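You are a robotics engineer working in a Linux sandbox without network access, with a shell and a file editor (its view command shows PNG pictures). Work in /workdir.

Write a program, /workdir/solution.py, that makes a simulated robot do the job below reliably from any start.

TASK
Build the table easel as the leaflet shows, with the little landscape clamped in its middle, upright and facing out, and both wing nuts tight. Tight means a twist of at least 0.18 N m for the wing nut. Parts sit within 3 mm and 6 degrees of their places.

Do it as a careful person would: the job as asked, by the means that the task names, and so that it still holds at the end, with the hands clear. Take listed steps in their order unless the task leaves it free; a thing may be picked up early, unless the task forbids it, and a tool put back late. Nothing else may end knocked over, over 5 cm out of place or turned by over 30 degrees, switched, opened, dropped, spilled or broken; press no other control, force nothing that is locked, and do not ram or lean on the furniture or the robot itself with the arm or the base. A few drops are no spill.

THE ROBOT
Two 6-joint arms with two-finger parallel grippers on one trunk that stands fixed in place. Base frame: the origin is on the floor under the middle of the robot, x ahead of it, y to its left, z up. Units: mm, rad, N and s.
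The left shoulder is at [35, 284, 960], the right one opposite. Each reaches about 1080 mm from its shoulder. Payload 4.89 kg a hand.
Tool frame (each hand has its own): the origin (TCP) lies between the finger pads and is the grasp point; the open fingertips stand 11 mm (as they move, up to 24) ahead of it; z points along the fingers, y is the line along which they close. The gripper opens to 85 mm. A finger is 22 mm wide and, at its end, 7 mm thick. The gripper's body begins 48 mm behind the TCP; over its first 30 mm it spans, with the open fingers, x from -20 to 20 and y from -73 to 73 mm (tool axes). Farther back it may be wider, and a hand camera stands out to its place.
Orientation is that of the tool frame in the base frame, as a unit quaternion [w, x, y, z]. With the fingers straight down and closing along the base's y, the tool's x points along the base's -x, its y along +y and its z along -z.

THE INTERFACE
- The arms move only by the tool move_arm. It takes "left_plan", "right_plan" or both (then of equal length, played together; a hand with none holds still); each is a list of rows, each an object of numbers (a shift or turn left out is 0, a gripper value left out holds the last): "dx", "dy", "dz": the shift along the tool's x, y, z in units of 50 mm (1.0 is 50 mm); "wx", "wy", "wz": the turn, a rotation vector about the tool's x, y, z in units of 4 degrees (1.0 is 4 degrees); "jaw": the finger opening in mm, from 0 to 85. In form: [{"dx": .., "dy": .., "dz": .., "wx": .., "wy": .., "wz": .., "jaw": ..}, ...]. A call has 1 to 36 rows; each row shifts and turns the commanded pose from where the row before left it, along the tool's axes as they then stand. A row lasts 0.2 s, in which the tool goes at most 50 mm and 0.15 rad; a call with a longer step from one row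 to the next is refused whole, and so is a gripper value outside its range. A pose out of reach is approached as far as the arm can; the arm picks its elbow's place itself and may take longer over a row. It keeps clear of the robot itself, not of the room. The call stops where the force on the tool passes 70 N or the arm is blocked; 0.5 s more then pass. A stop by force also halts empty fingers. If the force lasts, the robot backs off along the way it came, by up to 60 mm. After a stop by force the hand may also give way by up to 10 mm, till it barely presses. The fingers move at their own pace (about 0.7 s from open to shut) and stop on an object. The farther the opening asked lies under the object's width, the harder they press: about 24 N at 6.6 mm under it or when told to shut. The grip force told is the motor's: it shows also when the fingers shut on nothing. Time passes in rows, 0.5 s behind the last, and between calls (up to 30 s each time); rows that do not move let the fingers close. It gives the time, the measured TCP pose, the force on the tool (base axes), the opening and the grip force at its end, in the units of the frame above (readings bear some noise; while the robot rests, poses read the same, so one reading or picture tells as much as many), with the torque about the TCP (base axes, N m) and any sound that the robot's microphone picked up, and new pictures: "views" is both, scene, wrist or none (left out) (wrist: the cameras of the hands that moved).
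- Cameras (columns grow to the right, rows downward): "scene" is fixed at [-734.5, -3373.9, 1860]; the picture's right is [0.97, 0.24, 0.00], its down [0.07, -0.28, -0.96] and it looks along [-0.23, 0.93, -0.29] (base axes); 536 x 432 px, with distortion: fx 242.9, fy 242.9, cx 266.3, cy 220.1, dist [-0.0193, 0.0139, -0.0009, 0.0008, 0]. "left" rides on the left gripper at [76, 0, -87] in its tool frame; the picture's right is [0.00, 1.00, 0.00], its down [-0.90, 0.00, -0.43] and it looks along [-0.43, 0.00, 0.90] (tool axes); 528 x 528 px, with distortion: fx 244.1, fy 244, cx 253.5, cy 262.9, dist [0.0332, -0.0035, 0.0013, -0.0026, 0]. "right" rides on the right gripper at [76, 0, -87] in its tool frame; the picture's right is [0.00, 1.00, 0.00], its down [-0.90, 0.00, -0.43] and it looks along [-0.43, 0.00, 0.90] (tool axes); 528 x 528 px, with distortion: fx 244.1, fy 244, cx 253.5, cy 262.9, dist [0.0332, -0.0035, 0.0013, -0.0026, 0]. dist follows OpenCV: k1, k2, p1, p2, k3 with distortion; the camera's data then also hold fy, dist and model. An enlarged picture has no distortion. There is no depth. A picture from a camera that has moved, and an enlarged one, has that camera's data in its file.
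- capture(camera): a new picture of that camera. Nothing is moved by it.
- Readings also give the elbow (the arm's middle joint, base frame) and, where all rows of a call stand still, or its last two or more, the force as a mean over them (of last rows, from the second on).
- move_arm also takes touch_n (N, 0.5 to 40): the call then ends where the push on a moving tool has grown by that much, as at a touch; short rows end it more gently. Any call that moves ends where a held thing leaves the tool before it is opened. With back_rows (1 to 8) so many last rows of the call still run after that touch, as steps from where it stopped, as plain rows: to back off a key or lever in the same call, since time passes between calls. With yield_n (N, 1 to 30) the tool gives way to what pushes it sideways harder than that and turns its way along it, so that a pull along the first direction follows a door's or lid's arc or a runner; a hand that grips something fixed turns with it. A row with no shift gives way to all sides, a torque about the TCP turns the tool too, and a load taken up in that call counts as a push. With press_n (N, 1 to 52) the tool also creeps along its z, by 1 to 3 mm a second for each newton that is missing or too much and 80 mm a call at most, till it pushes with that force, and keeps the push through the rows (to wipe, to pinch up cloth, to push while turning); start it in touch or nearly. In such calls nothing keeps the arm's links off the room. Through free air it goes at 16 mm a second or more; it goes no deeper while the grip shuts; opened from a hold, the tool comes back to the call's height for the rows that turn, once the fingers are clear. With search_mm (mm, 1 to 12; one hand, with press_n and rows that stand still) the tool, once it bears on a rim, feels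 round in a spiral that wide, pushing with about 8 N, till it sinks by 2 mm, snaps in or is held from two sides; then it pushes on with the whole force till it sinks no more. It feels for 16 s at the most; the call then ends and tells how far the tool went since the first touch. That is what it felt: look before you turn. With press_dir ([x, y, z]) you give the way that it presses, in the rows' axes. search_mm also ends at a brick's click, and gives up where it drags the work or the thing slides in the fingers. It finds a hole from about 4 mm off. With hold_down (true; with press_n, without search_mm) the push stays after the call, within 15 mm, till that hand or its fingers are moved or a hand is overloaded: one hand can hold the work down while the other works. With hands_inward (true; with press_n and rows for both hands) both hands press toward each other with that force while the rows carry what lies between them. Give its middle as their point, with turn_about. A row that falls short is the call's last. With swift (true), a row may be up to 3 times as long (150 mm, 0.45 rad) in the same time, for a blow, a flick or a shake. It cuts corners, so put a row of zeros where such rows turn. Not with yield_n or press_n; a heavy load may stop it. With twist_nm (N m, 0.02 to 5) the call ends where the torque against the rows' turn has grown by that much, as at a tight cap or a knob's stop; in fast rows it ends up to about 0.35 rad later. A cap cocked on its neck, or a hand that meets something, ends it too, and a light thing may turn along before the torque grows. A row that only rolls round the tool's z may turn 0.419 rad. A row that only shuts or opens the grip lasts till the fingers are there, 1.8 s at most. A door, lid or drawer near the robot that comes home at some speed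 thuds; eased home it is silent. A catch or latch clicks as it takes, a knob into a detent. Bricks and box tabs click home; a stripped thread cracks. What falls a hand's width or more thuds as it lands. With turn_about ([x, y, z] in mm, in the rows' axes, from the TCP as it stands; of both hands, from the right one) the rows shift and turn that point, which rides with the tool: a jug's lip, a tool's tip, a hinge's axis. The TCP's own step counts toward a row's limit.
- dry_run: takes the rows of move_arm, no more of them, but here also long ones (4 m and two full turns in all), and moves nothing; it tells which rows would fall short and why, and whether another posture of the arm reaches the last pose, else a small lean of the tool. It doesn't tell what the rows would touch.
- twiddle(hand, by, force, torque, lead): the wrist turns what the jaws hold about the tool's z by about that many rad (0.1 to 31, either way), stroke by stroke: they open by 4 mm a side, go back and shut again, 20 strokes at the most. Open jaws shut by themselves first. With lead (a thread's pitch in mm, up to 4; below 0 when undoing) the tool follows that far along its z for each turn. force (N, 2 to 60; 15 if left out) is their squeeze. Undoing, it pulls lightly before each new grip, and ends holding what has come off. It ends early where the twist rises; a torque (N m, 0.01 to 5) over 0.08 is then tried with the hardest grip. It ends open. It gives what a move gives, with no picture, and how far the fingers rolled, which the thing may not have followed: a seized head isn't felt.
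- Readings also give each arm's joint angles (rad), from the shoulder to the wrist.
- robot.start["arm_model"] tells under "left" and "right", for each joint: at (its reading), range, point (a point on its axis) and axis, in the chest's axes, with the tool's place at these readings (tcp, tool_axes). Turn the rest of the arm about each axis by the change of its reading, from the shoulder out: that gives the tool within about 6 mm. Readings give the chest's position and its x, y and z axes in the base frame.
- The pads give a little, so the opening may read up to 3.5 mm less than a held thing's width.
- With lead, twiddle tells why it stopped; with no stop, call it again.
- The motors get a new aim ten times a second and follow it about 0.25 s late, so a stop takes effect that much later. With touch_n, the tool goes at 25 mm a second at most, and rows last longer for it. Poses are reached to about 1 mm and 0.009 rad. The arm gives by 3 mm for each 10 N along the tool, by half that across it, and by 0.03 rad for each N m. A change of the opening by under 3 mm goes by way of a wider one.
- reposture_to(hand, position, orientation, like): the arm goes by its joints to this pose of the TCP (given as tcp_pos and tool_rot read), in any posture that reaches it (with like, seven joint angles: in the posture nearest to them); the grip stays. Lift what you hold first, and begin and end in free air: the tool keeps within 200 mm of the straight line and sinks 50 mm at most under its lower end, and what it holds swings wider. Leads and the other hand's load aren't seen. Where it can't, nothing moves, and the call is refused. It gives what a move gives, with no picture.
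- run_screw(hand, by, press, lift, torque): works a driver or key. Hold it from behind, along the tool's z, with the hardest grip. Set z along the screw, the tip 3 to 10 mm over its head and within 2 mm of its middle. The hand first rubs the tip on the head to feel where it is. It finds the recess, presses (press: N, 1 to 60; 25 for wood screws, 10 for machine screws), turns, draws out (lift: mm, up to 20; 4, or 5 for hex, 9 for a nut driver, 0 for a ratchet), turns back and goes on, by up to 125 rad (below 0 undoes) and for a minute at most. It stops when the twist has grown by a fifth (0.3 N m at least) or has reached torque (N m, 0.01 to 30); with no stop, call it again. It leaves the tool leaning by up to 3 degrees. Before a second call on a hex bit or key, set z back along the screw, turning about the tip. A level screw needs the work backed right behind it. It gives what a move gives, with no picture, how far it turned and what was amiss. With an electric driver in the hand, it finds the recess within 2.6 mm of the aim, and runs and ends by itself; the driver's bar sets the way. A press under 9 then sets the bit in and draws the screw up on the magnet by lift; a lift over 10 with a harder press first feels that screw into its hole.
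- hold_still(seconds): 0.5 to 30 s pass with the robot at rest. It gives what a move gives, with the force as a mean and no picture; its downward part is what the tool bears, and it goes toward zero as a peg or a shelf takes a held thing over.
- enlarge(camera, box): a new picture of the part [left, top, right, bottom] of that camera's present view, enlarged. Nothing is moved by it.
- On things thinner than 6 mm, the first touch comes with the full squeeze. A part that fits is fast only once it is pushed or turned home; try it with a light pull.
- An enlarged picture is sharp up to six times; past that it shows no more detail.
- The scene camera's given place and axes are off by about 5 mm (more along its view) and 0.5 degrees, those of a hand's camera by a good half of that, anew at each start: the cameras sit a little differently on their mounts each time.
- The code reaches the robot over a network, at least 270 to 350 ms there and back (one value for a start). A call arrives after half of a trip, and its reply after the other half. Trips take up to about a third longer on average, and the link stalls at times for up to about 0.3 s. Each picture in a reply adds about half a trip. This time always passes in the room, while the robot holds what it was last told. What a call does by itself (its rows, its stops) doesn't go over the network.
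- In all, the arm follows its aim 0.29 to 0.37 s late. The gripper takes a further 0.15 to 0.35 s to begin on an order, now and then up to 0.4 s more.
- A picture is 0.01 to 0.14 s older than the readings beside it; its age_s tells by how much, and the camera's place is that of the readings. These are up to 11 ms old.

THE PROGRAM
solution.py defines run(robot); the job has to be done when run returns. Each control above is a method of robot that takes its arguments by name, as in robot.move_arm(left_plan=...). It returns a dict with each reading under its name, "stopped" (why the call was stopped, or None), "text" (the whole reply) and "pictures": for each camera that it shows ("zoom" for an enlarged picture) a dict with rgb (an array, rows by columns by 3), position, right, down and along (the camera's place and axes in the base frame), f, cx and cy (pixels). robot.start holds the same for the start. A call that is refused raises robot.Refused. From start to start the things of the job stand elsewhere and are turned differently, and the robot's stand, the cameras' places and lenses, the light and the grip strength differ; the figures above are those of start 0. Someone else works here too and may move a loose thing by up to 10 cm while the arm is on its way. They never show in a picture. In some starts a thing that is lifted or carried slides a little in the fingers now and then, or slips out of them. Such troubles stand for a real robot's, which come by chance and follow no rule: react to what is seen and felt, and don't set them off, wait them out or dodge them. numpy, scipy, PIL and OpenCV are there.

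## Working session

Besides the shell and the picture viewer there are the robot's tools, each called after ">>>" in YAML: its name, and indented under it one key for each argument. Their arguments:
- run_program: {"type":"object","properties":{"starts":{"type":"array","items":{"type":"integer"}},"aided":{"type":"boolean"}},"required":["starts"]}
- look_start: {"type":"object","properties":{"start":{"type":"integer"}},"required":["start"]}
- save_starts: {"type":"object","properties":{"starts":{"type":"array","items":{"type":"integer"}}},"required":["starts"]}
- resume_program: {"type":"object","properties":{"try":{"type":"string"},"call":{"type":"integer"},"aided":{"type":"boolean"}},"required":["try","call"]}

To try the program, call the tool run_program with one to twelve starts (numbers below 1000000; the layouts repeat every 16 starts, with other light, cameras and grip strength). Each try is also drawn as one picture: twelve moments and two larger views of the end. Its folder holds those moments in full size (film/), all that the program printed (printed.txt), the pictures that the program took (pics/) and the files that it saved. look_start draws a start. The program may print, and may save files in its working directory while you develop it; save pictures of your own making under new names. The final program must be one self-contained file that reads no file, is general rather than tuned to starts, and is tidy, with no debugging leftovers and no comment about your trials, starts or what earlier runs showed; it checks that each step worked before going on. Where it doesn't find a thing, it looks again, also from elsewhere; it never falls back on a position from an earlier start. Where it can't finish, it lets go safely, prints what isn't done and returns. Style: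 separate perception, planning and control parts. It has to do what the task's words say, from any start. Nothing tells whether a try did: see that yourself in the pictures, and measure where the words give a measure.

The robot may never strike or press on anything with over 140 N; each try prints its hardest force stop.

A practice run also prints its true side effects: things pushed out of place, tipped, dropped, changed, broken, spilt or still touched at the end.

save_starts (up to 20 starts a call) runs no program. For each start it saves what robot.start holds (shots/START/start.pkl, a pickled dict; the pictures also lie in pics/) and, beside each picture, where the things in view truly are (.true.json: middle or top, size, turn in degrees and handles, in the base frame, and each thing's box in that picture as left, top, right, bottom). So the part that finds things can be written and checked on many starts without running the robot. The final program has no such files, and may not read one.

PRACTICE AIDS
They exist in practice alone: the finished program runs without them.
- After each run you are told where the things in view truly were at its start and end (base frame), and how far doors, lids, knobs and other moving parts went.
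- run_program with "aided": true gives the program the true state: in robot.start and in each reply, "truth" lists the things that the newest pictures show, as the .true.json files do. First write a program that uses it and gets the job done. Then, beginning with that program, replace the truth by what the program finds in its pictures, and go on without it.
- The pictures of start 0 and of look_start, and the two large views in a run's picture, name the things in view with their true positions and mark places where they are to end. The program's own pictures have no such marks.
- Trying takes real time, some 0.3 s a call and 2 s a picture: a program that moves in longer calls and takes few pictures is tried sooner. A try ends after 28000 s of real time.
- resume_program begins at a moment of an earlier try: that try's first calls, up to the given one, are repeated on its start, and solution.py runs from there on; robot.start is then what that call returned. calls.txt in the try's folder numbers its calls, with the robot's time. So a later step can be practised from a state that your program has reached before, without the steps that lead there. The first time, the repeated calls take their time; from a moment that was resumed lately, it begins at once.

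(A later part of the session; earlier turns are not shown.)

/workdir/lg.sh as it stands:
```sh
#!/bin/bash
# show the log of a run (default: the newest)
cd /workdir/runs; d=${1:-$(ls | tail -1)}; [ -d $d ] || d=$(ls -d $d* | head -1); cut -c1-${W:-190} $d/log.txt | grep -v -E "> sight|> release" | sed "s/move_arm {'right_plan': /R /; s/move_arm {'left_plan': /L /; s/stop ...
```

```bash
cd /workdir && for s in 026_start{0,3,4,5,6,7,8,9,10,11,13} 024_start{2,12,14,15}; do echo -n "$s: "; W=230 ./lg.sh $s | awk '/next_carry.*ledge/{f=1} /next_carry.*canvas/{f=0} f' | awk '/> insert/{g=1} /> leave/{g=0} g' | grep -E 'TOUCH|fit upright' | sed 's/.*tcp \[[^ ]* [^ ]* \([^]]*\)\].*/T\1/; s/.*agree \([0-9.]*\) vs truth \(\[[^]]*\]\).*/\1\2/' | tr '\n' ' '; echo; done; cat dev/p1.py | head -40
```

```text
026_start0: 0.00[-0.8 -0.7 -0.8] 0.00[-1.5 -0.6 -0.8] T823.5 
026_start3: T745.5 0.00[-0.1 0.9 -0.3] 0.00[0.6 0.2 -0.4] T822.2 
026_start4: 0.00[-0.4 -2. 1.2] 0.00[-0.4 -1.6 1.1] T824.4 
026_start5: 0.00[-0.3 0.8 1. ] 0.00[0.4 -1. 0.9] T981.6 T979.3 T979.1 T832.5 T832.7 T831.9 0.00[-0.5 0.1 0.8] 0.00[0.5 -0.5 0.7] T984.1 T832.2 T831.5 T832.1 T831.8 T831.5 0.00[0.1 -0.1 0.7] 0.00[0.4 -1.5 0.6] T831.2 
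026_start6: 0.00[-0.4 -0. -0.2] 0.00[-0.2 -0.4 -0.2] T826.5 
026_start7: 0.00[-0.1 -0.6 0.1] 0.00[0.1 -0.6 -0. ] T821.7 
026_start8: 0.00[-0.4 0.3 0.7] 0.00[1. 0.2 0.7] T823.5 
026_start9: 0.00[-1. 0.5 0.2] 0.00[-1.7 -0.1 0.2] T824.2 
026_start10: 0.00[-1. 0.4 1.5] 0.00[0.2 1.4 1.6] T983.2 T962.5 T961.1 T825.2 
026_start11: 0.00[-0.1 0.8 0. ] 0.00[-1.1 -0.4 0.1] T824.2 
026_start13: 0.00[-0.5 -0.3 0.6] 0.00[-0.7 -0.7 0.6] T824.8 
024_start2: 0.00[3.7 -109.6 0.2] 0.00[0.7 0.3 0.2] T825.3 
024_start12: 0.00[0.9 -0.3 0.6] 0.00[1.2 -0.2 0.7] T825.2 
024_start14: 0.00[-0.5 -0.3 -0.6] 0.00[-0.2 -0.5 -0.6] T822.7 
024_start15: 0.00[0.1 0.6 -0.2] 0.00[-0.3 0.4 -0.2] T828.2 
exec(open('/workdir/dev/lib.py').read())
NAMES={'base':'easel base','upright':'easel upright','ledge':'dark easel ledge','canvas':'little landscape','clamp':'pale easel clamp','rail':'head rail','nut':'wing nut','leaflet':'leaflet'}
cal=pickle.load(open('/workdir/data/cal.pkl','rb'))
import os
def scene_of(s):
    f=f'/workdir/data/scene{s}.pkl'
    sc=Scene(1000,1000)
    if not os.path.exists(f):
        d,m,w,z=load_survey(s); m.correction=cal[s][0]; base=cal[s][1]; m.table_colour=table_colour(w,base[:3,3],720)
        sc.table=base[2,3]; sc.base.pose=base
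        lost=sc.find([t for t in sc.things if t.kind!='holder'],w,base[:3,3],520); sc.map_clutter(w)
        print('lost',[t.kind for t in lost],'leaflet',sc.leaflet.pose[:3,3],heading(sc.leaflet.pose),'canvas',heading(sc.canvas.pose))
        pickle.dump((sc.table,[t.pose for t in sc.things],sc.clutter),open(f,'wb'))
    sc.table,poses,sc.clutter=pickle.load(open(f,'rb'))
    for t,p in zip(sc.things,poses): t.pose=p
    sc.mark_ground(); return sc
class R: pass
def rig(s,sc):
    r=R(); r.start=pickle.load(open(f'/workdir/shots/{s}/start.pkl','rb'))
    hands=[Hand(r,'left'),Hand(r,'right')]; hands[1].calibrated=True
    return [Planner(hands[0],hands[1],sc),Planner(hands[1],hands[0],sc)]
def play(s,flip=0,routes=False):
        sc=scene_of(s); pl=rig(s,sc); ch=Chooser(sc,pl); t0=time.time(); sc.face_from_leaflet()
        sc.base.pose=sc.base.pose@turn('z',flip); out=f'{s} {flip}: '; worst=999
        for p in pl: p.hand.joints=p.PARKED; p.hand.aim=p.arm.tool(p.PARKED)
        for kind in ORDER:
            for k in range(6):
                if not any(t.seat is None for t in sc.of_kind(kind)): break
                th,c=ch.next_carry(kind)
                if c is None:
                    out+=kind[:3].upper()+' NONE | '; th.seat=sc.open_seats(kind)[0]; th.pose=sc.base.pose@th.seat; continue
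                tool=th.pose@c.grip.pose; p=c.planner
                out+='%s %s %.1f t%.0f%s| '%(kind[:3],p.hand.side[0],c.cost,pose_slant(tool),' RELAY' if c.seat is None else '')
                p.hand.calibrated=True
                goal=c.goal if c.seat is None else sc.base.pose@c.seat
                for q in (p.arm.solve(tool),p.arm.solve(goal@c.grip.pose)):
                    worst=min(worst,sphere_gaps(p.arm.spheres(q)[None],p.other.arm.spheres(p.PARKED)[None])[0])
                if routes:
                    t1=time.time(); p.other.joints=p.PARKED; p.other.aim=p.other.arm.tool(p.PARKED)
                    if p.route(tool@shift(z=-STANDOFF),round(c.grip.opening)) is None: out+='NOROUTE1 '
```

```bash
cd /workdir; ls; ls src dev; wc -l src/*.py; cat mk.sh; cat lg.sh
```

```text
__pycache__
data
dev
lg.sh
mk.sh
pics
runs
shots
solution.py
src
start0
truth_tab.py
dev:
base.py
c1.py
c2.py
cfg.json
d1.py
d2.py
d3.py
d4.py
d5.py
d6.py
e1.py
e2.py
e3.py
e4.py
e5.py
e6.py
e7.py
e8.py
e9.py
hook.py
kin0.py
lib.py
m2.py
m2lib.py
m3.py
m4.py
measure.py
mont.py
n1.py
ortho_dbg.py
p1.py
p2.py
shapes_dev.py
smoke.py
t1.py
t2.py
x.py

src:
a_geometry.py
b_kit.py
c_vision.py
d_detect.py
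d_scene.py
e_planning.py
f_grips.py
g_control.py
h_looking.py
i_nuts.py
j_job.py
   181 src/a_geometry.py
   163 src/b_kit.py
   251 src/c_vision.py
   207 src/d_detect.py
   218 src/d_scene.py
   282 src/e_planning.py
   227 src/f_grips.py
   187 src/g_control.py
   251 src/h_looking.py
    96 src/i_nuts.py
   250 src/j_job.py
  2313 total
#!/bin/bash
# usage: mk.sh '{cfg json}'  -> dev build;  mk.sh final
cd /workdir
if [ "$1" = final ]; then cat src/*.py > solution.py; else echo "${1:-{\}}" > dev/cfg.json; cat src/*.py dev/hook.py > solution.py; fi
python3 -m pyflakes solution.py 2>/dev/null | head; python3 -m py_compile solution.py
#!/bin/bash
# show the log of a run (default: the newest)
cd /workdir/runs; d=${1:-$(ls | tail -1)}; [ -d $d ] || d=$(ls -d $d* | head -1); cut -c1-${W:-190} $d/log.txt | grep -v -E "> sight|> release" | sed "s/move_arm {'right_plan': /R /; s/move_arm {'left_plan': /L /; s/stopped in row \([0-9]*\) (\(right\|left\) hand)/row\1/; s/  */ /g; s/\[ /[/g; s/'//g"
```

```bash
cd /workdir; cat src/a_geometry.py src/b_kit.py
```

```text
import collections
import functools
import itertools
import math

import cv2
import numpy as np
from scipy import ndimage
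from scipy.spatial import ConvexHull, cKDTree
from scipy.spatial.transform import Rotation

# ======================================================================================
# Geometry. Poses are 4 x 4 matrices, lengths are in mm, angles in degrees unless noted.
# ======================================================================================

UP = np.array([0.0, 0.0, 1.0])
DEG = math.pi / 180


def shift(x=0.0, y=0.0, z=0.0):
    pose = np.eye(4)
    pose[:3, 3] = x, y, z
    return pose


def raised(pose, height):
    return shift(z=height) @ pose


def twist_pose(twist):
    """Pose from a shift (mm) and a rotation vector (rad)."""
    pose = shift(*twist[:3])
    pose[:3, :3] = cv2.Rodrigues(np.asarray(twist[3:], float))[0]
    return pose


def pose_twist(pose):
    return np.r_[pose[:3, 3], Rotation.from_matrix(pose[:3, :3]).as_rotvec()]


def turn(axis, degrees):
    twist = np.zeros(6)
    twist[3 + "xyz".index(axis)] = degrees * DEG
    return twist_pose(twist)


def inv(pose):
    out = np.eye(4)
    out[:3, :3] = pose[:3, :3].T
    out[:3, 3] = -out[:3, :3] @ pose[:3, 3]
    return out


def apply(pose, points):
    return np.asarray(points, float) @ pose[:3, :3].T + pose[:3, 3]


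def pose_from_axes(axes, origin):
    """Pose with these (slightly rounded) x, y and z axes."""
    u, _, vt = np.linalg.svd(np.array(axes, float).T)
    pose = shift(*origin)
    pose[:3, :3] = u @ vt
    return pose


def unit(v):
    return v / np.maximum(np.linalg.norm(v, axis=-1, keepdims=True), 1e-9)


def heading(pose):
    return math.atan2(pose[1, 0], pose[0, 0]) / DEG


def lean(pose):
    """Angle between the pose's z axis and the vertical."""
    return math.acos(np.clip(pose[2, 2], -1, 1)) / DEG


def pose_slant(tool):
    """Angle between the fingers and straight down."""
    return 180 - lean(tool)


def first(pair):
    return pair[0]


def gap_between(a, b):
    """Distance and angle between two poses."""
    twist = pose_twist(inv(a) @ b)
    return np.linalg.norm(twist[:3]), np.linalg.norm(twist[3:]) / DEG


def box_corners(xs, ys, zs):
    return np.array(list(itertools.product(xs, ys, zs)), float)


def circle(centre, radius, count=16):
    a = (np.arange(count) + 0.5) * 2 * math.pi / count
    return np.c_[np.cos(a), np.sin(a), 0 * a] * radius + centre


class Solid:
    """A convex body, as the planes n . x + d <= 0."""

    def __init__(self, corners):
        self.corners = np.asarray(corners, float)
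        self.planes = np.unique(ConvexHull(self.corners).equations.round(6), axis=0)

    def clearance(self, points):
        """A lower bound of each point's distance; below zero inside."""
        return (points @ self.planes[:, :3].T + self.planes[:, 3]).max(axis=-1)

    def hides(self, points, eye, margin):
        """Which lines of sight pass through the body, grown by the margin."""
        at_point = points @ self.planes[:, :3].T + self.planes[:, 3] - margin
        at_eye = self.planes[:, :3] @ eye + self.planes[:, 3] - margin
        with np.errstate(divide="ignore", invalid="ignore"):
            crossing = at_point / (at_point - at_eye)
        enter = np.where(at_point > 0, np.where(at_eye > 0, 2.0, crossing), 0.0).max(axis=1)
        leave = np.where((at_point <= 0) & (at_eye > 0), crossing, 1.0).min(axis=1)
        return enter < leave


class Shape:
    """A thing's convex solids, and the edges and round outlines that show in pictures."""

    def __init__(self, spacing=3.0):
        self.spacing = spacing
        self.solids, self.rods = [], []
        self.points, self.tangents = np.zeros((0, 3)), np.zeros((0, 3))
        self.weights = np.zeros(0)
        self.corners = self.low = self.high = None

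    def solid(self, corners):
        self.solids.append(Solid(corners))
        self.corners = np.vstack([solid.corners for solid in self.solids])
        self.low, self.high = self.corners.min(axis=0), self.corners.max(axis=0)

    def line(self, a, b, weight=1.0, spacing=None):
        a, b = np.array(a, float), np.array(b, float)
        count = max(1, round(np.linalg.norm(b - a) / (spacing or self.spacing)))
        along = (np.arange(count)[:, None] + 1) / (count + 1)
        self.points = np.vstack([self.points, a + along * (b - a)])
        self.tangents = np.vstack([self.tangents, np.tile(unit(b - a), (count, 1))])
        self.weights = np.r_[self.weights, np.full(count, weight)]

    def loop(self, corners, weight=1.0, spacing=None):
        for a, b in zip(corners, np.roll(corners, -1, axis=0)):
            self.line(a, b, weight, spacing)

    def tube(self, first, second, weight=1.0):
        """The edges of a prism or frustum between two like polygons."""
        self.loop(first, weight)
        self.loop(second, weight)
        for a, b in zip(first, second):
            self.line(a, b, weight)

    def rod(self, a, b, radius, count):
        """The outline of a cylinder, which depends on where it is seen from."""
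        a, b = np.array(a, float), np.array(b, float)
        along = (np.arange(count)[:, None] + 0.5) / count
        self.rods.append((a + along * (b - a), unit(b - a), radius))

    def outline(self, eye):
        """Edge points, tangents and weights that the shape itself leaves in view."""
        points, tangents, weights = [self.points], [self.tangents], [self.weights]
        for centres, axis, radius in self.rods:
            side = unit(np.cross(axis, centres - eye)) * radius
            points += [centres + side, centres - side]
            tangents.append(np.tile(axis, (2 * len(centres), 1)))
            weights.append(np.ones(2 * len(centres)))
        points, tangents, weights = map(np.concatenate, (points, tangents, weights))
        seen = ~self.hides(points, eye, -0.3)
        return points[seen], tangents[seen], weights[seen]

    def hides(self, points, eye, margin):
        hidden = np.zeros(len(points), bool)
        for solid in self.solids:
            hidden |= solid.hides(points, eye, margin)
        return hidden


# ======================================================================================
# The kit. Each part's frame has x along its length, y to the easel's back, z up and its
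# origin under its middle. Seats are the parts' places in the frame of the base.
# ======================================================================================

POST_X = 55.0            # mortises, holes and studs lie this far from the middle
BASE_TOP = 42.0
MORTISE_FLOOR = 6.0
SHOULDER = 245.0         # heights along an upright, from its foot
STUD_TIP = 267.0
PIN_TOP = 55.5
LEDGE_HOLE_Y, LEDGE_TOP, GROOVE_FLOOR = 8.5, 30.0, 16.0
LIP = (-26.4, -19.8)
CLAMP_HOLE_Y, CLAMP_GROOVE, CLAMP_TOP = 10.5, 7.0, 24.0
CANVAS_Y, CANVAS_TOP = -19.6, 130.0
HOLDER_FLOOR, HOLDER_TOP = 6.0, 20.0
RAIL_TOP = 14.0
HUB = 15.0
WINGSPAN = 39.0
THREAD_PITCH = 1.0


def rectangle(x, y, z, length, width):
    return np.array([[x + i * length / 2, y + j * width / 2, z] for i, j in ((-1, -1), (1, -1), (1, 1), (-1, 1))])


def section(profile, x):
    return np.array([[x, y, z] for y, z in profile], float)


def block_shape(length, width, height, spacing=3.0):
    shape = Shape(spacing)
    low, high = rectangle(0, 0, 0.3, length, width), rectangle(0, 0, height, length, width)
    shape.tube(low, high)
    shape.solid(np.vstack([low, high]))
    return shape


def base_shape():
    shape = Shape()
    profile = [(-89.8, 1.0), (-89.8, 16.2), (-35.6, 41.6), (35.6, 41.6), (89.8, 16.2), (89.8, 1.0)]
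    for side in (-1, 1):
        inner, outer = section(profile, side * 78.3), section(profile, side * 103.9)
        shape.solid(np.vstack([inner, outer]))
        shape.loop(inner)
        shape.loop(outer)
        for corner in (0, 1, 4, 5):
            shape.line(inner[corner], outer[corner])
        shape.loop(rectangle(side * POST_X, 0, BASE_TOP, 20.6, 14.5), spacing=1.5)
        for z in (1.0, BASE_TOP):
            shape.line((-78, side * 20, z), (78, side * 20, z))
    shape.solid(box_corners((-78.3, 78.3), (-20, 20), (1.0, BASE_TOP)))
    return shape


def upright_shape():
    shape = Shape(4.0)
    foot, neck = rectangle(0, 0, 0, 20, 13.9), rectangle(0, 0, SHOULDER - 8.2, 20, 13.9)
    top = rectangle(0, 0, SHOULDER - 0.2, 14.5, 8.7)
    shape.loop(foot, spacing=1.2)
    shape.loop(top, spacing=1.2)
    for low, middle, high in zip(foot, neck, top):
        shape.line(low, middle)
        shape.line(middle, high, spacing=1.2)
    shape.solid(np.vstack([foot, neck, top]))
    shape.rod((0, 0, SHOULDER + 1), (0, 0, STUD_TIP - 1.5), 2.85, 14)
    shape.loop(circle((0, 0, STUD_TIP - 0.3), 2.4, 12))
    shape.solid(np.vstack([circle((0, 0, z), 2.7, 8) for z in (SHOULDER, STUD_TIP - 0.5)]))
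    for side in (-1, 1):
        shape.rod((side * 10.5, 0, PIN_TOP - 3), (side * 15, 0, PIN_TOP - 3), 2.95, 5)
    return shape


def grooved_shape(length, height, groove, floor, hole_y):
    """A bar with two holes and a groove, which opens upward if its floor is the higher half's."""
    shape = Shape()
    rim, back = (height, 0.5) if floor > height / 2 else (0.5, height)
    front, rear = groove
    profile = [(-26.4, back), (-26.4, rim), (front, rim), (front, floor),
               (rear, floor), (rear, rim), (26.4, rim), (26.4, back)]
    ends = (-length / 2, length / 2)
    shape.tube(section(profile, ends[0]), section(profile, ends[1]))
    for ys, z in (((-26.4, front), rim), ((-26.4, 26.4), floor), ((rear, 26.4), rim)):
        shape.solid(box_corners(ends, ys, (back, z)))
    for side, z in itertools.product((-1, 1), (0.5, height)):
        shape.loop(rectangle(side * POST_X, hole_y, z, 21.4, 15.0), spacing=1.5)
    return shape


def rail_shape():
    shape = block_shape(149.7, 23.8, RAIL_TOP)
    for side, z in itertools.product((-1, 1), (0.3, RAIL_TOP)):
        shape.loop(circle((side * POST_X, 0, z), 4.2))
    return shape


def nut_shape():
    shape = Shape(1.5)
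    shape.solid(np.vstack([circle((0, 0, z), 7.45) for z in (0.5, 10.8)]))
    shape.rod((0, 0, 1), (0, 0, 10), 7.45, 5)
    for z, radius, count in ((0.7, 7.45, 20), (10.8, 7.2, 20), (10.8, 3.45, 12)):
        shape.loop(circle((0, 0, z), radius, count))
    wing = [(7.2, 4.2), (12.0, 5.7), (19.4, 13.0), (17.6, 18.9), (12.1, 18.9), (4.9, 10.8)]
    for side in (-1, 1):
        faces = [np.array([[side * x, y, z] for x, z in wing]) for y in (-1.6, 1.6)]
        shape.solid(np.vstack(faces))
        for face, k in itertools.product(faces, range(5)):
            shape.line(face[k], face[k + 1])
        for k in (2, 3, 4):
            shape.line(faces[0][k], faces[1][k])
    return shape


def holder_shape():
    shape = Shape()
    for side in (-1, 1):
        low, high = (rectangle(0, side * 17.5, z, 90, 17) for z in (0.5, HOLDER_TOP))
        shape.tube(low, high)
        shape.solid(np.vstack([low, high]))
    return shape


def leaflet_shape():
    shape = Shape(8.0)
    profile = [(-96, 0), (0, 265), (96, 0)]
    left, right = section(profile, -210), section(profile, 210)
    shape.solid(np.vstack([left, right]))
    shape.loop([left[0], right[0], right[1], left[1]])
    return shape


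SHAPES = {
    "base": base_shape(),
    "upright": upright_shape(),
    "ledge": grooved_shape(199.8, LEDGE_TOP, (LIP[1], -2.4), GROOVE_FLOOR, LEDGE_HOLE_Y),
    "canvas": block_shape(179.4, 15.9, CANVAS_TOP - 0.5),
    "clamp": grooved_shape(149.8, CLAMP_TOP, (-18.5, 0.3), CLAMP_GROOVE, CLAMP_HOLE_Y),
    "rail": rail_shape(),
    "nut": nut_shape(),
    "holder": holder_shape(),
    "leaflet": leaflet_shape(),
}

LEDGE_Z = MORTISE_FLOOR + PIN_TOP
CANVAS_Z = LEDGE_Z + GROOVE_FLOOR
RAIL_Z = MORTISE_FLOOR + SHOULDER
STUD_Z = MORTISE_FLOOR + STUD_TIP
SEATS = {
    "upright": [shift(side * POST_X, 0, MORTISE_FLOOR) for side in (-1, 1)],
    "ledge": [shift(0, -LEDGE_HOLE_Y, LEDGE_Z)],
    "canvas": [shift(0, CANVAS_Y, CANVAS_Z)],
    "clamp": [shift(0, -CLAMP_HOLE_Y, CANVAS_Z + CANVAS_TOP - CLAMP_GROOVE)],
    "rail": [shift(0, 0, RAIL_Z)],
    "nut": [shift(side * POST_X, 0, RAIL_Z + RAIL_TOP) for side in (-1, 1)],
}

# How each thing may rest on the table, about a point under its middle.
RESTS = {kind: [np.eye(4)] for kind in SHAPES}
RESTS["upright"] = [shift(0, SHOULDER / 2, 7) @ turn("x", 90)]
RESTS["canvas"] += [shift(z=HOLDER_FLOOR), shift(z=HOLDER_TOP)]
ONE_SIDED = ("upright", "ledge", "canvas", "clamp")
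```

```bash
cd /workdir; cat src/j_job.py
```

```text
# ======================================================================================
# Control, part 4: the steps of the job.
# ======================================================================================

ORDER = ("upright", "ledge", "canvas", "clamp", "rail", "nut")
BEARS_ON = {"upright": (), "ledge": ("upright",), "canvas": ("ledge",), "clamp": ("upright", "canvas"),
            "rail": ("upright", "clamp"), "nut": ("upright", "rail")}
NUDGES = ((0, 0), (0, 0), (0, -1), (1, 0), (0, 1), (-1, 0))    # mm along the seat's x and y, try after try


class Builder:
    """Takes the parts up and mounts them, in the leaflet's order."""

    ROUNDS = 14      # carries allowed for one part
    SETBACKS = 5     # and how many of them may go wrong

    def __init__(self, robot):
        self.rig = Rig(robot)
        self.scene = self.rig.scene
        self.looker = Looker(self.rig)
        self.chooser = Chooser(self.scene, self.rig.planners)
        self.faults = []

    def holder(self):
        """The planner of the hand that holds a part, or None."""
        return next((planner for planner in self.rig.planners if planner.hand.load), None)

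    def approach(self, thing, carry):
        """Bring the open hand to stand before the thing. Returns whether it still lies as was planned for."""
        planner, grip = carry.planner, carry.grip
        self.rig.go(planner, thing.pose @ grip.pose @ shift(z=-STANDOFF), grip.opening)
        return (self.looker.check_loose(planner, thing)
                and self.chooser.pick_cost(planner, thing, thing.pose, grip) < math.inf)

    def grasp(self, thing, hand, grip):
        """Close the hand on the thing before which it stands."""
        tool, before = thing.pose @ grip.pose, hand.aim
        hand.line(between(before, tool, 9.0, 180)[1])
        if hand.feel(tool, 5.0, 4.0) > 4.0 or not grip.width - 4.5 < hand.grip(0.0) < grip.width + 2.0:
            hand.grip(grip.opening)
            hand.line(before, 8.0)
            raise Trouble(f"the fingers missed the {thing.kind}")
        along = (inv(hand.tool) @ thing.pose - inv(grip.pose))[:3, 3]
        hand.load, hand.hold = thing, grip._replace(pose=grip.pose @ shift(-along[0], 0, -along[2]), width=hand.opening)
        thing.pose = thing.seat = None
        self.scene.holder_empty |= thing is self.scene.canvas

    def release(self, planner):
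        """Open the hand and take it off its part."""
        hand, thing = planner.hand, planner.hand.load
        thing.pose, hand.load = hand.tool @ hand.held, None
        hand.grip(hand.hold.opening)
        hand.line(self.chooser.retreat(planner, thing, hand.aim, hand.hold.opening)[1], 8.0)

    def fetch(self, kind):
        """Take up the next part of a kind. Returns what to do with it, or None if things lie otherwise by now."""
        for thing in self.scene.of_kind(kind):
            if thing.pose is None:
                self.looker.relocate(self.rig.surveyor(), thing, self.scene.base.middle)
                return None
        thing, carry = self.chooser.next_carry(kind)
        if carry is None:
            self.looker.relocate(self.rig.surveyor(), thing, thing.middle)
            raise Trouble(f"no hand can get at the {kind}")
        hand = carry.planner.hand
        if not hand.calibrated:
            self.looker.calibrate(carry.planner)
        if not self.approach(thing, carry):
            return None
        self.grasp(thing, hand, carry.grip)
        hand.line(raised(hand.aim, LIFT), 8.0)
        return carry

    def set_down(self, carry):
        """Put the held part on the table."""
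        planner, hand = carry.planner, carry.planner.hand
        thing = hand.load
        self.rig.go(planner, raised(carry.goal, LIFT) @ hand.hold.pose)
        self.looker.fit_load(hand, [hand.picture()])
        if hand.feel(raised(carry.goal, 5) @ hand.hold.pose, 3.0, 5.0) > 2.5:
            self.scene.uneven.append(carry.goal[:3, 3])
            hand.line(raised(carry.goal, LIFT) @ hand.hold.pose, 8.0)
            raise Trouble(f"something lies where the {thing.kind} was to be put")
        hand.feel(raised(carry.goal, -8) @ hand.hold.pose, 2.5, 1.0)
        self.release(planner)
        self.scene.put(thing, carry.goal)
        self.looker.check_loose(planner, thing)

    def sight(self, planner, seat):
        """Look at the held part and at where it is to go. Returns the pose that it should end in."""
        hand, kind = planner.hand, planner.hand.load.kind
        entry = raised(self.scene.base.pose @ seat, ENTRY[kind])
        corners = hand.load.shape.corners[hand.load.shape.corners[:, 2] < 31]
        points = np.vstack([apply(hand.tool @ hand.held, corners), apply(entry, corners)])
        views = [hand.picture(), hand.close_up(points, 25.0)]
        if self.looker.fit_load(hand, views) < 0.4 and kind != "canvas":
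            raise Askew(f"the {kind} does not sit in the fingers as it should")
        if self.looker.fit_easel(hand, views, BEARS_ON[kind]) < 0.4:
            self.looker.relocate_easel(planner)
            raise Trouble("the easel was not where it had been")
        return self.scene.seat_pose(kind, seat, entry[:3, 3] if kind == "nut" else views[0].eye)

    def enter(self, hand, tools):
        """Feel the held part through these tool poses, from the first on. Returns whether it went in."""
        if hand.load.kind != "upright":
            return hand.follow(through(tools, 1.0, 2.0)[1:], touch_n=3.0) and hand.force[2] < 3
        deeper = 4.0 - hand.feel(raised(tools[1], -4.0), 2.0, 0.7)
        tools = [hand.aim] + [raised(tool, -deeper) for tool in tools[2:]]
        return hand.follow(through(tools, 2.5, 2.0), touch_n=10.0) and hand.force[2] < 3

    def lower(self, hand, goal):
        """Take a part that has entered down to its seat. Returns whether it got there."""
        for nudge in NUDGES:
            tool = goal @ shift(*nudge) @ hand.hold.pose
            if hand.tool[2, 3] > tool[2, 3] + 7:
                hand.feel(raised(tool, 4), 8.0, 3.0)
            if hand.tool[2, 3] < tool[2, 3] + 7:
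                hand.feel(raised(tool, -5), 5.0, 1.0)
            height = hand.tool[2, 3] - tool[2, 3]
            if height < 2.8:
                return True
            hand.line(raised(tool, height + 3), 3.0)
        return False

    def withdraw(self, hand, goal):
        """Draw a part straight up off the easel. Returns False, with the part pushed back, if the easel clings to it."""
        tool = goal @ hand.hold.pose
        depth = ENTRY[hand.load.kind] + tool[2, 3] - hand.tool[2, 3]
        clear = raised(hand.aim, max(depth, 0) + 5)
        if depth < 5:
            hand.line(clear, 5.0)
            return True
        if hand.feel(clear, 4.0, 3.0) < 3 and hand.rest()[2] > -3.0:
            return True
        hand.feel(raised(tool, -5), 12.0, 2.0)
        return False

    def insert(self, carry):
        """Bring the held part into its seat, or else back to where it is clear of the easel."""
        planner, hand, seat = carry.planner, carry.planner.hand, carry.seat
        kind = hand.load.kind
        stages = entry_stages(kind, seat)
        self.rig.go(planner, self.scene.base.pose @ seat @ stages[0] @ hand.hold.pose)
        for nudge in NUDGES:
            goal = self.sight(planner, seat)
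            tools = [goal @ shift(*nudge) @ stage @ hand.hold.pose for stage in stages]
            hand.line(tools[1], 10.0)
            if kind == "nut":
                wrench = Wrench(hand, goal @ shift(*nudge))
                if wrench.catch():
                    return self.fasten(hand, wrench, seat)
            elif self.enter(hand, tools[1:]) and self.lower(hand, goal) or not self.withdraw(hand, goal):
                return self.leave(planner, goal, seat)
            hand.line(tools[0], 6.0, 3.0)
        raise Trouble(f"the {kind} does not go in")

    def leave(self, planner, goal, seat):
        """Let go of a part in its seat and see how it sits there; grip it again and put it right if need be."""
        hand, part, grip = planner.hand, planner.hand.load, planner.hand.hold
        for tries_left in (2, 1, 0):
            self.release(planner)
            part.pose, part.seat = goal, seat
            off = self.looker.fit_mounted(hand, part)
            if off is None:
                part.seat = None
                return self.looker.relocate(planner, part, goal[:3, 3])
            if off[2] < 2.0 and (part.kind != "canvas" or abs(off[0]) < 1.5):
                return None
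            if not tries_left:
                return self.faults.append(f"the {part.kind} does not sit quite in its place")
            goal = self.scene.seat_pose(part.kind, seat, goal[:3, 3])
            self.grasp(part, hand, grip)
            if part.kind == "canvas":
                hand.line(raised(hand.aim, 3.0))
                hand.line(raised(goal, max(off[2], 0) + 3.0) @ hand.hold.pose, 3.0)
            self.lower(hand, goal)

    def fasten(self, hand, wrench, seat):
        """Tighten a nut that has caught, and take the hand off it."""
        nut, hand.load = hand.load, None
        try:
            wrench.tighten()
        finally:
            hand.grip(wrench.OPEN)
            hand.line(raised(hand.aim, STANDOFF), 8.0)
        nut.pose, nut.seat = wrench.seat @ turn("z", -wrench.angle), seat
        if wrench.height > 3.0:
            self.faults.append("a nut has jammed above the rail")

    def recover(self, planner):
        """Find the part that has slipped out of a hand."""
        hand = planner.hand
        thing, hand.load = hand.load, None
        hand.grip(hand.hold.opening)
        self.looker.relocate(planner, thing, (hand.tool @ hand.held)[:3, 3])

    def advance(self, kind, may_mount):
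        """One carry of a part of this kind: into a seat, or to a better place on the table."""
        try:
            carry = self.chooser.onward(self.holder(), may_mount) if self.holder() else self.fetch(kind)
            if carry and carry.seat is None:
                self.set_down(carry)
            elif carry:
                self.insert(carry)
        except Slipped as trouble:
            print(trouble)
            self.recover(self.holder())

    def mount(self, kind):
        """Bring one more part of a kind into a free seat."""
        open_seats, setbacks, may_mount = len(self.scene.open_seats(kind)), 0, True
        for _ in range(self.ROUNDS):
            try:
                self.advance(kind, may_mount)
            except Trouble as trouble:
                print(trouble)
                setbacks += 1
                may_mount = setbacks % 2 == 1 and not isinstance(trouble, Askew)
            if len(self.scene.open_seats(kind)) < open_seats:
                return
            if setbacks > self.SETBACKS:
                break
        raise Trouble(f"the {kind} could not be mounted")

    def build(self):
        self.looker.survey()
        self.scene.face_from_leaflet()
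        for kind in ORDER:
            while self.scene.open_seats(kind):
                self.mount(kind)

    def stand_down(self):
        """Put down what is still held, and take the hands away."""
        if self.holder():
            self.advance(self.holder().hand.load.kind, False)
        for planner in self.rig.planners:
            self.rig.park(planner)


def run(robot):
    builder = Builder(robot)
    for step in builder.build, builder.stand_down:
        try:
            step()
        except (Trouble, robot.Refused) as trouble:
            print(trouble)
    faults = builder.faults + [f"{kind} not mounted" for kind in ORDER for _ in builder.scene.open_seats(kind)]
    print("Not done: " + "; ".join(faults) if faults else "The easel is built.")
```

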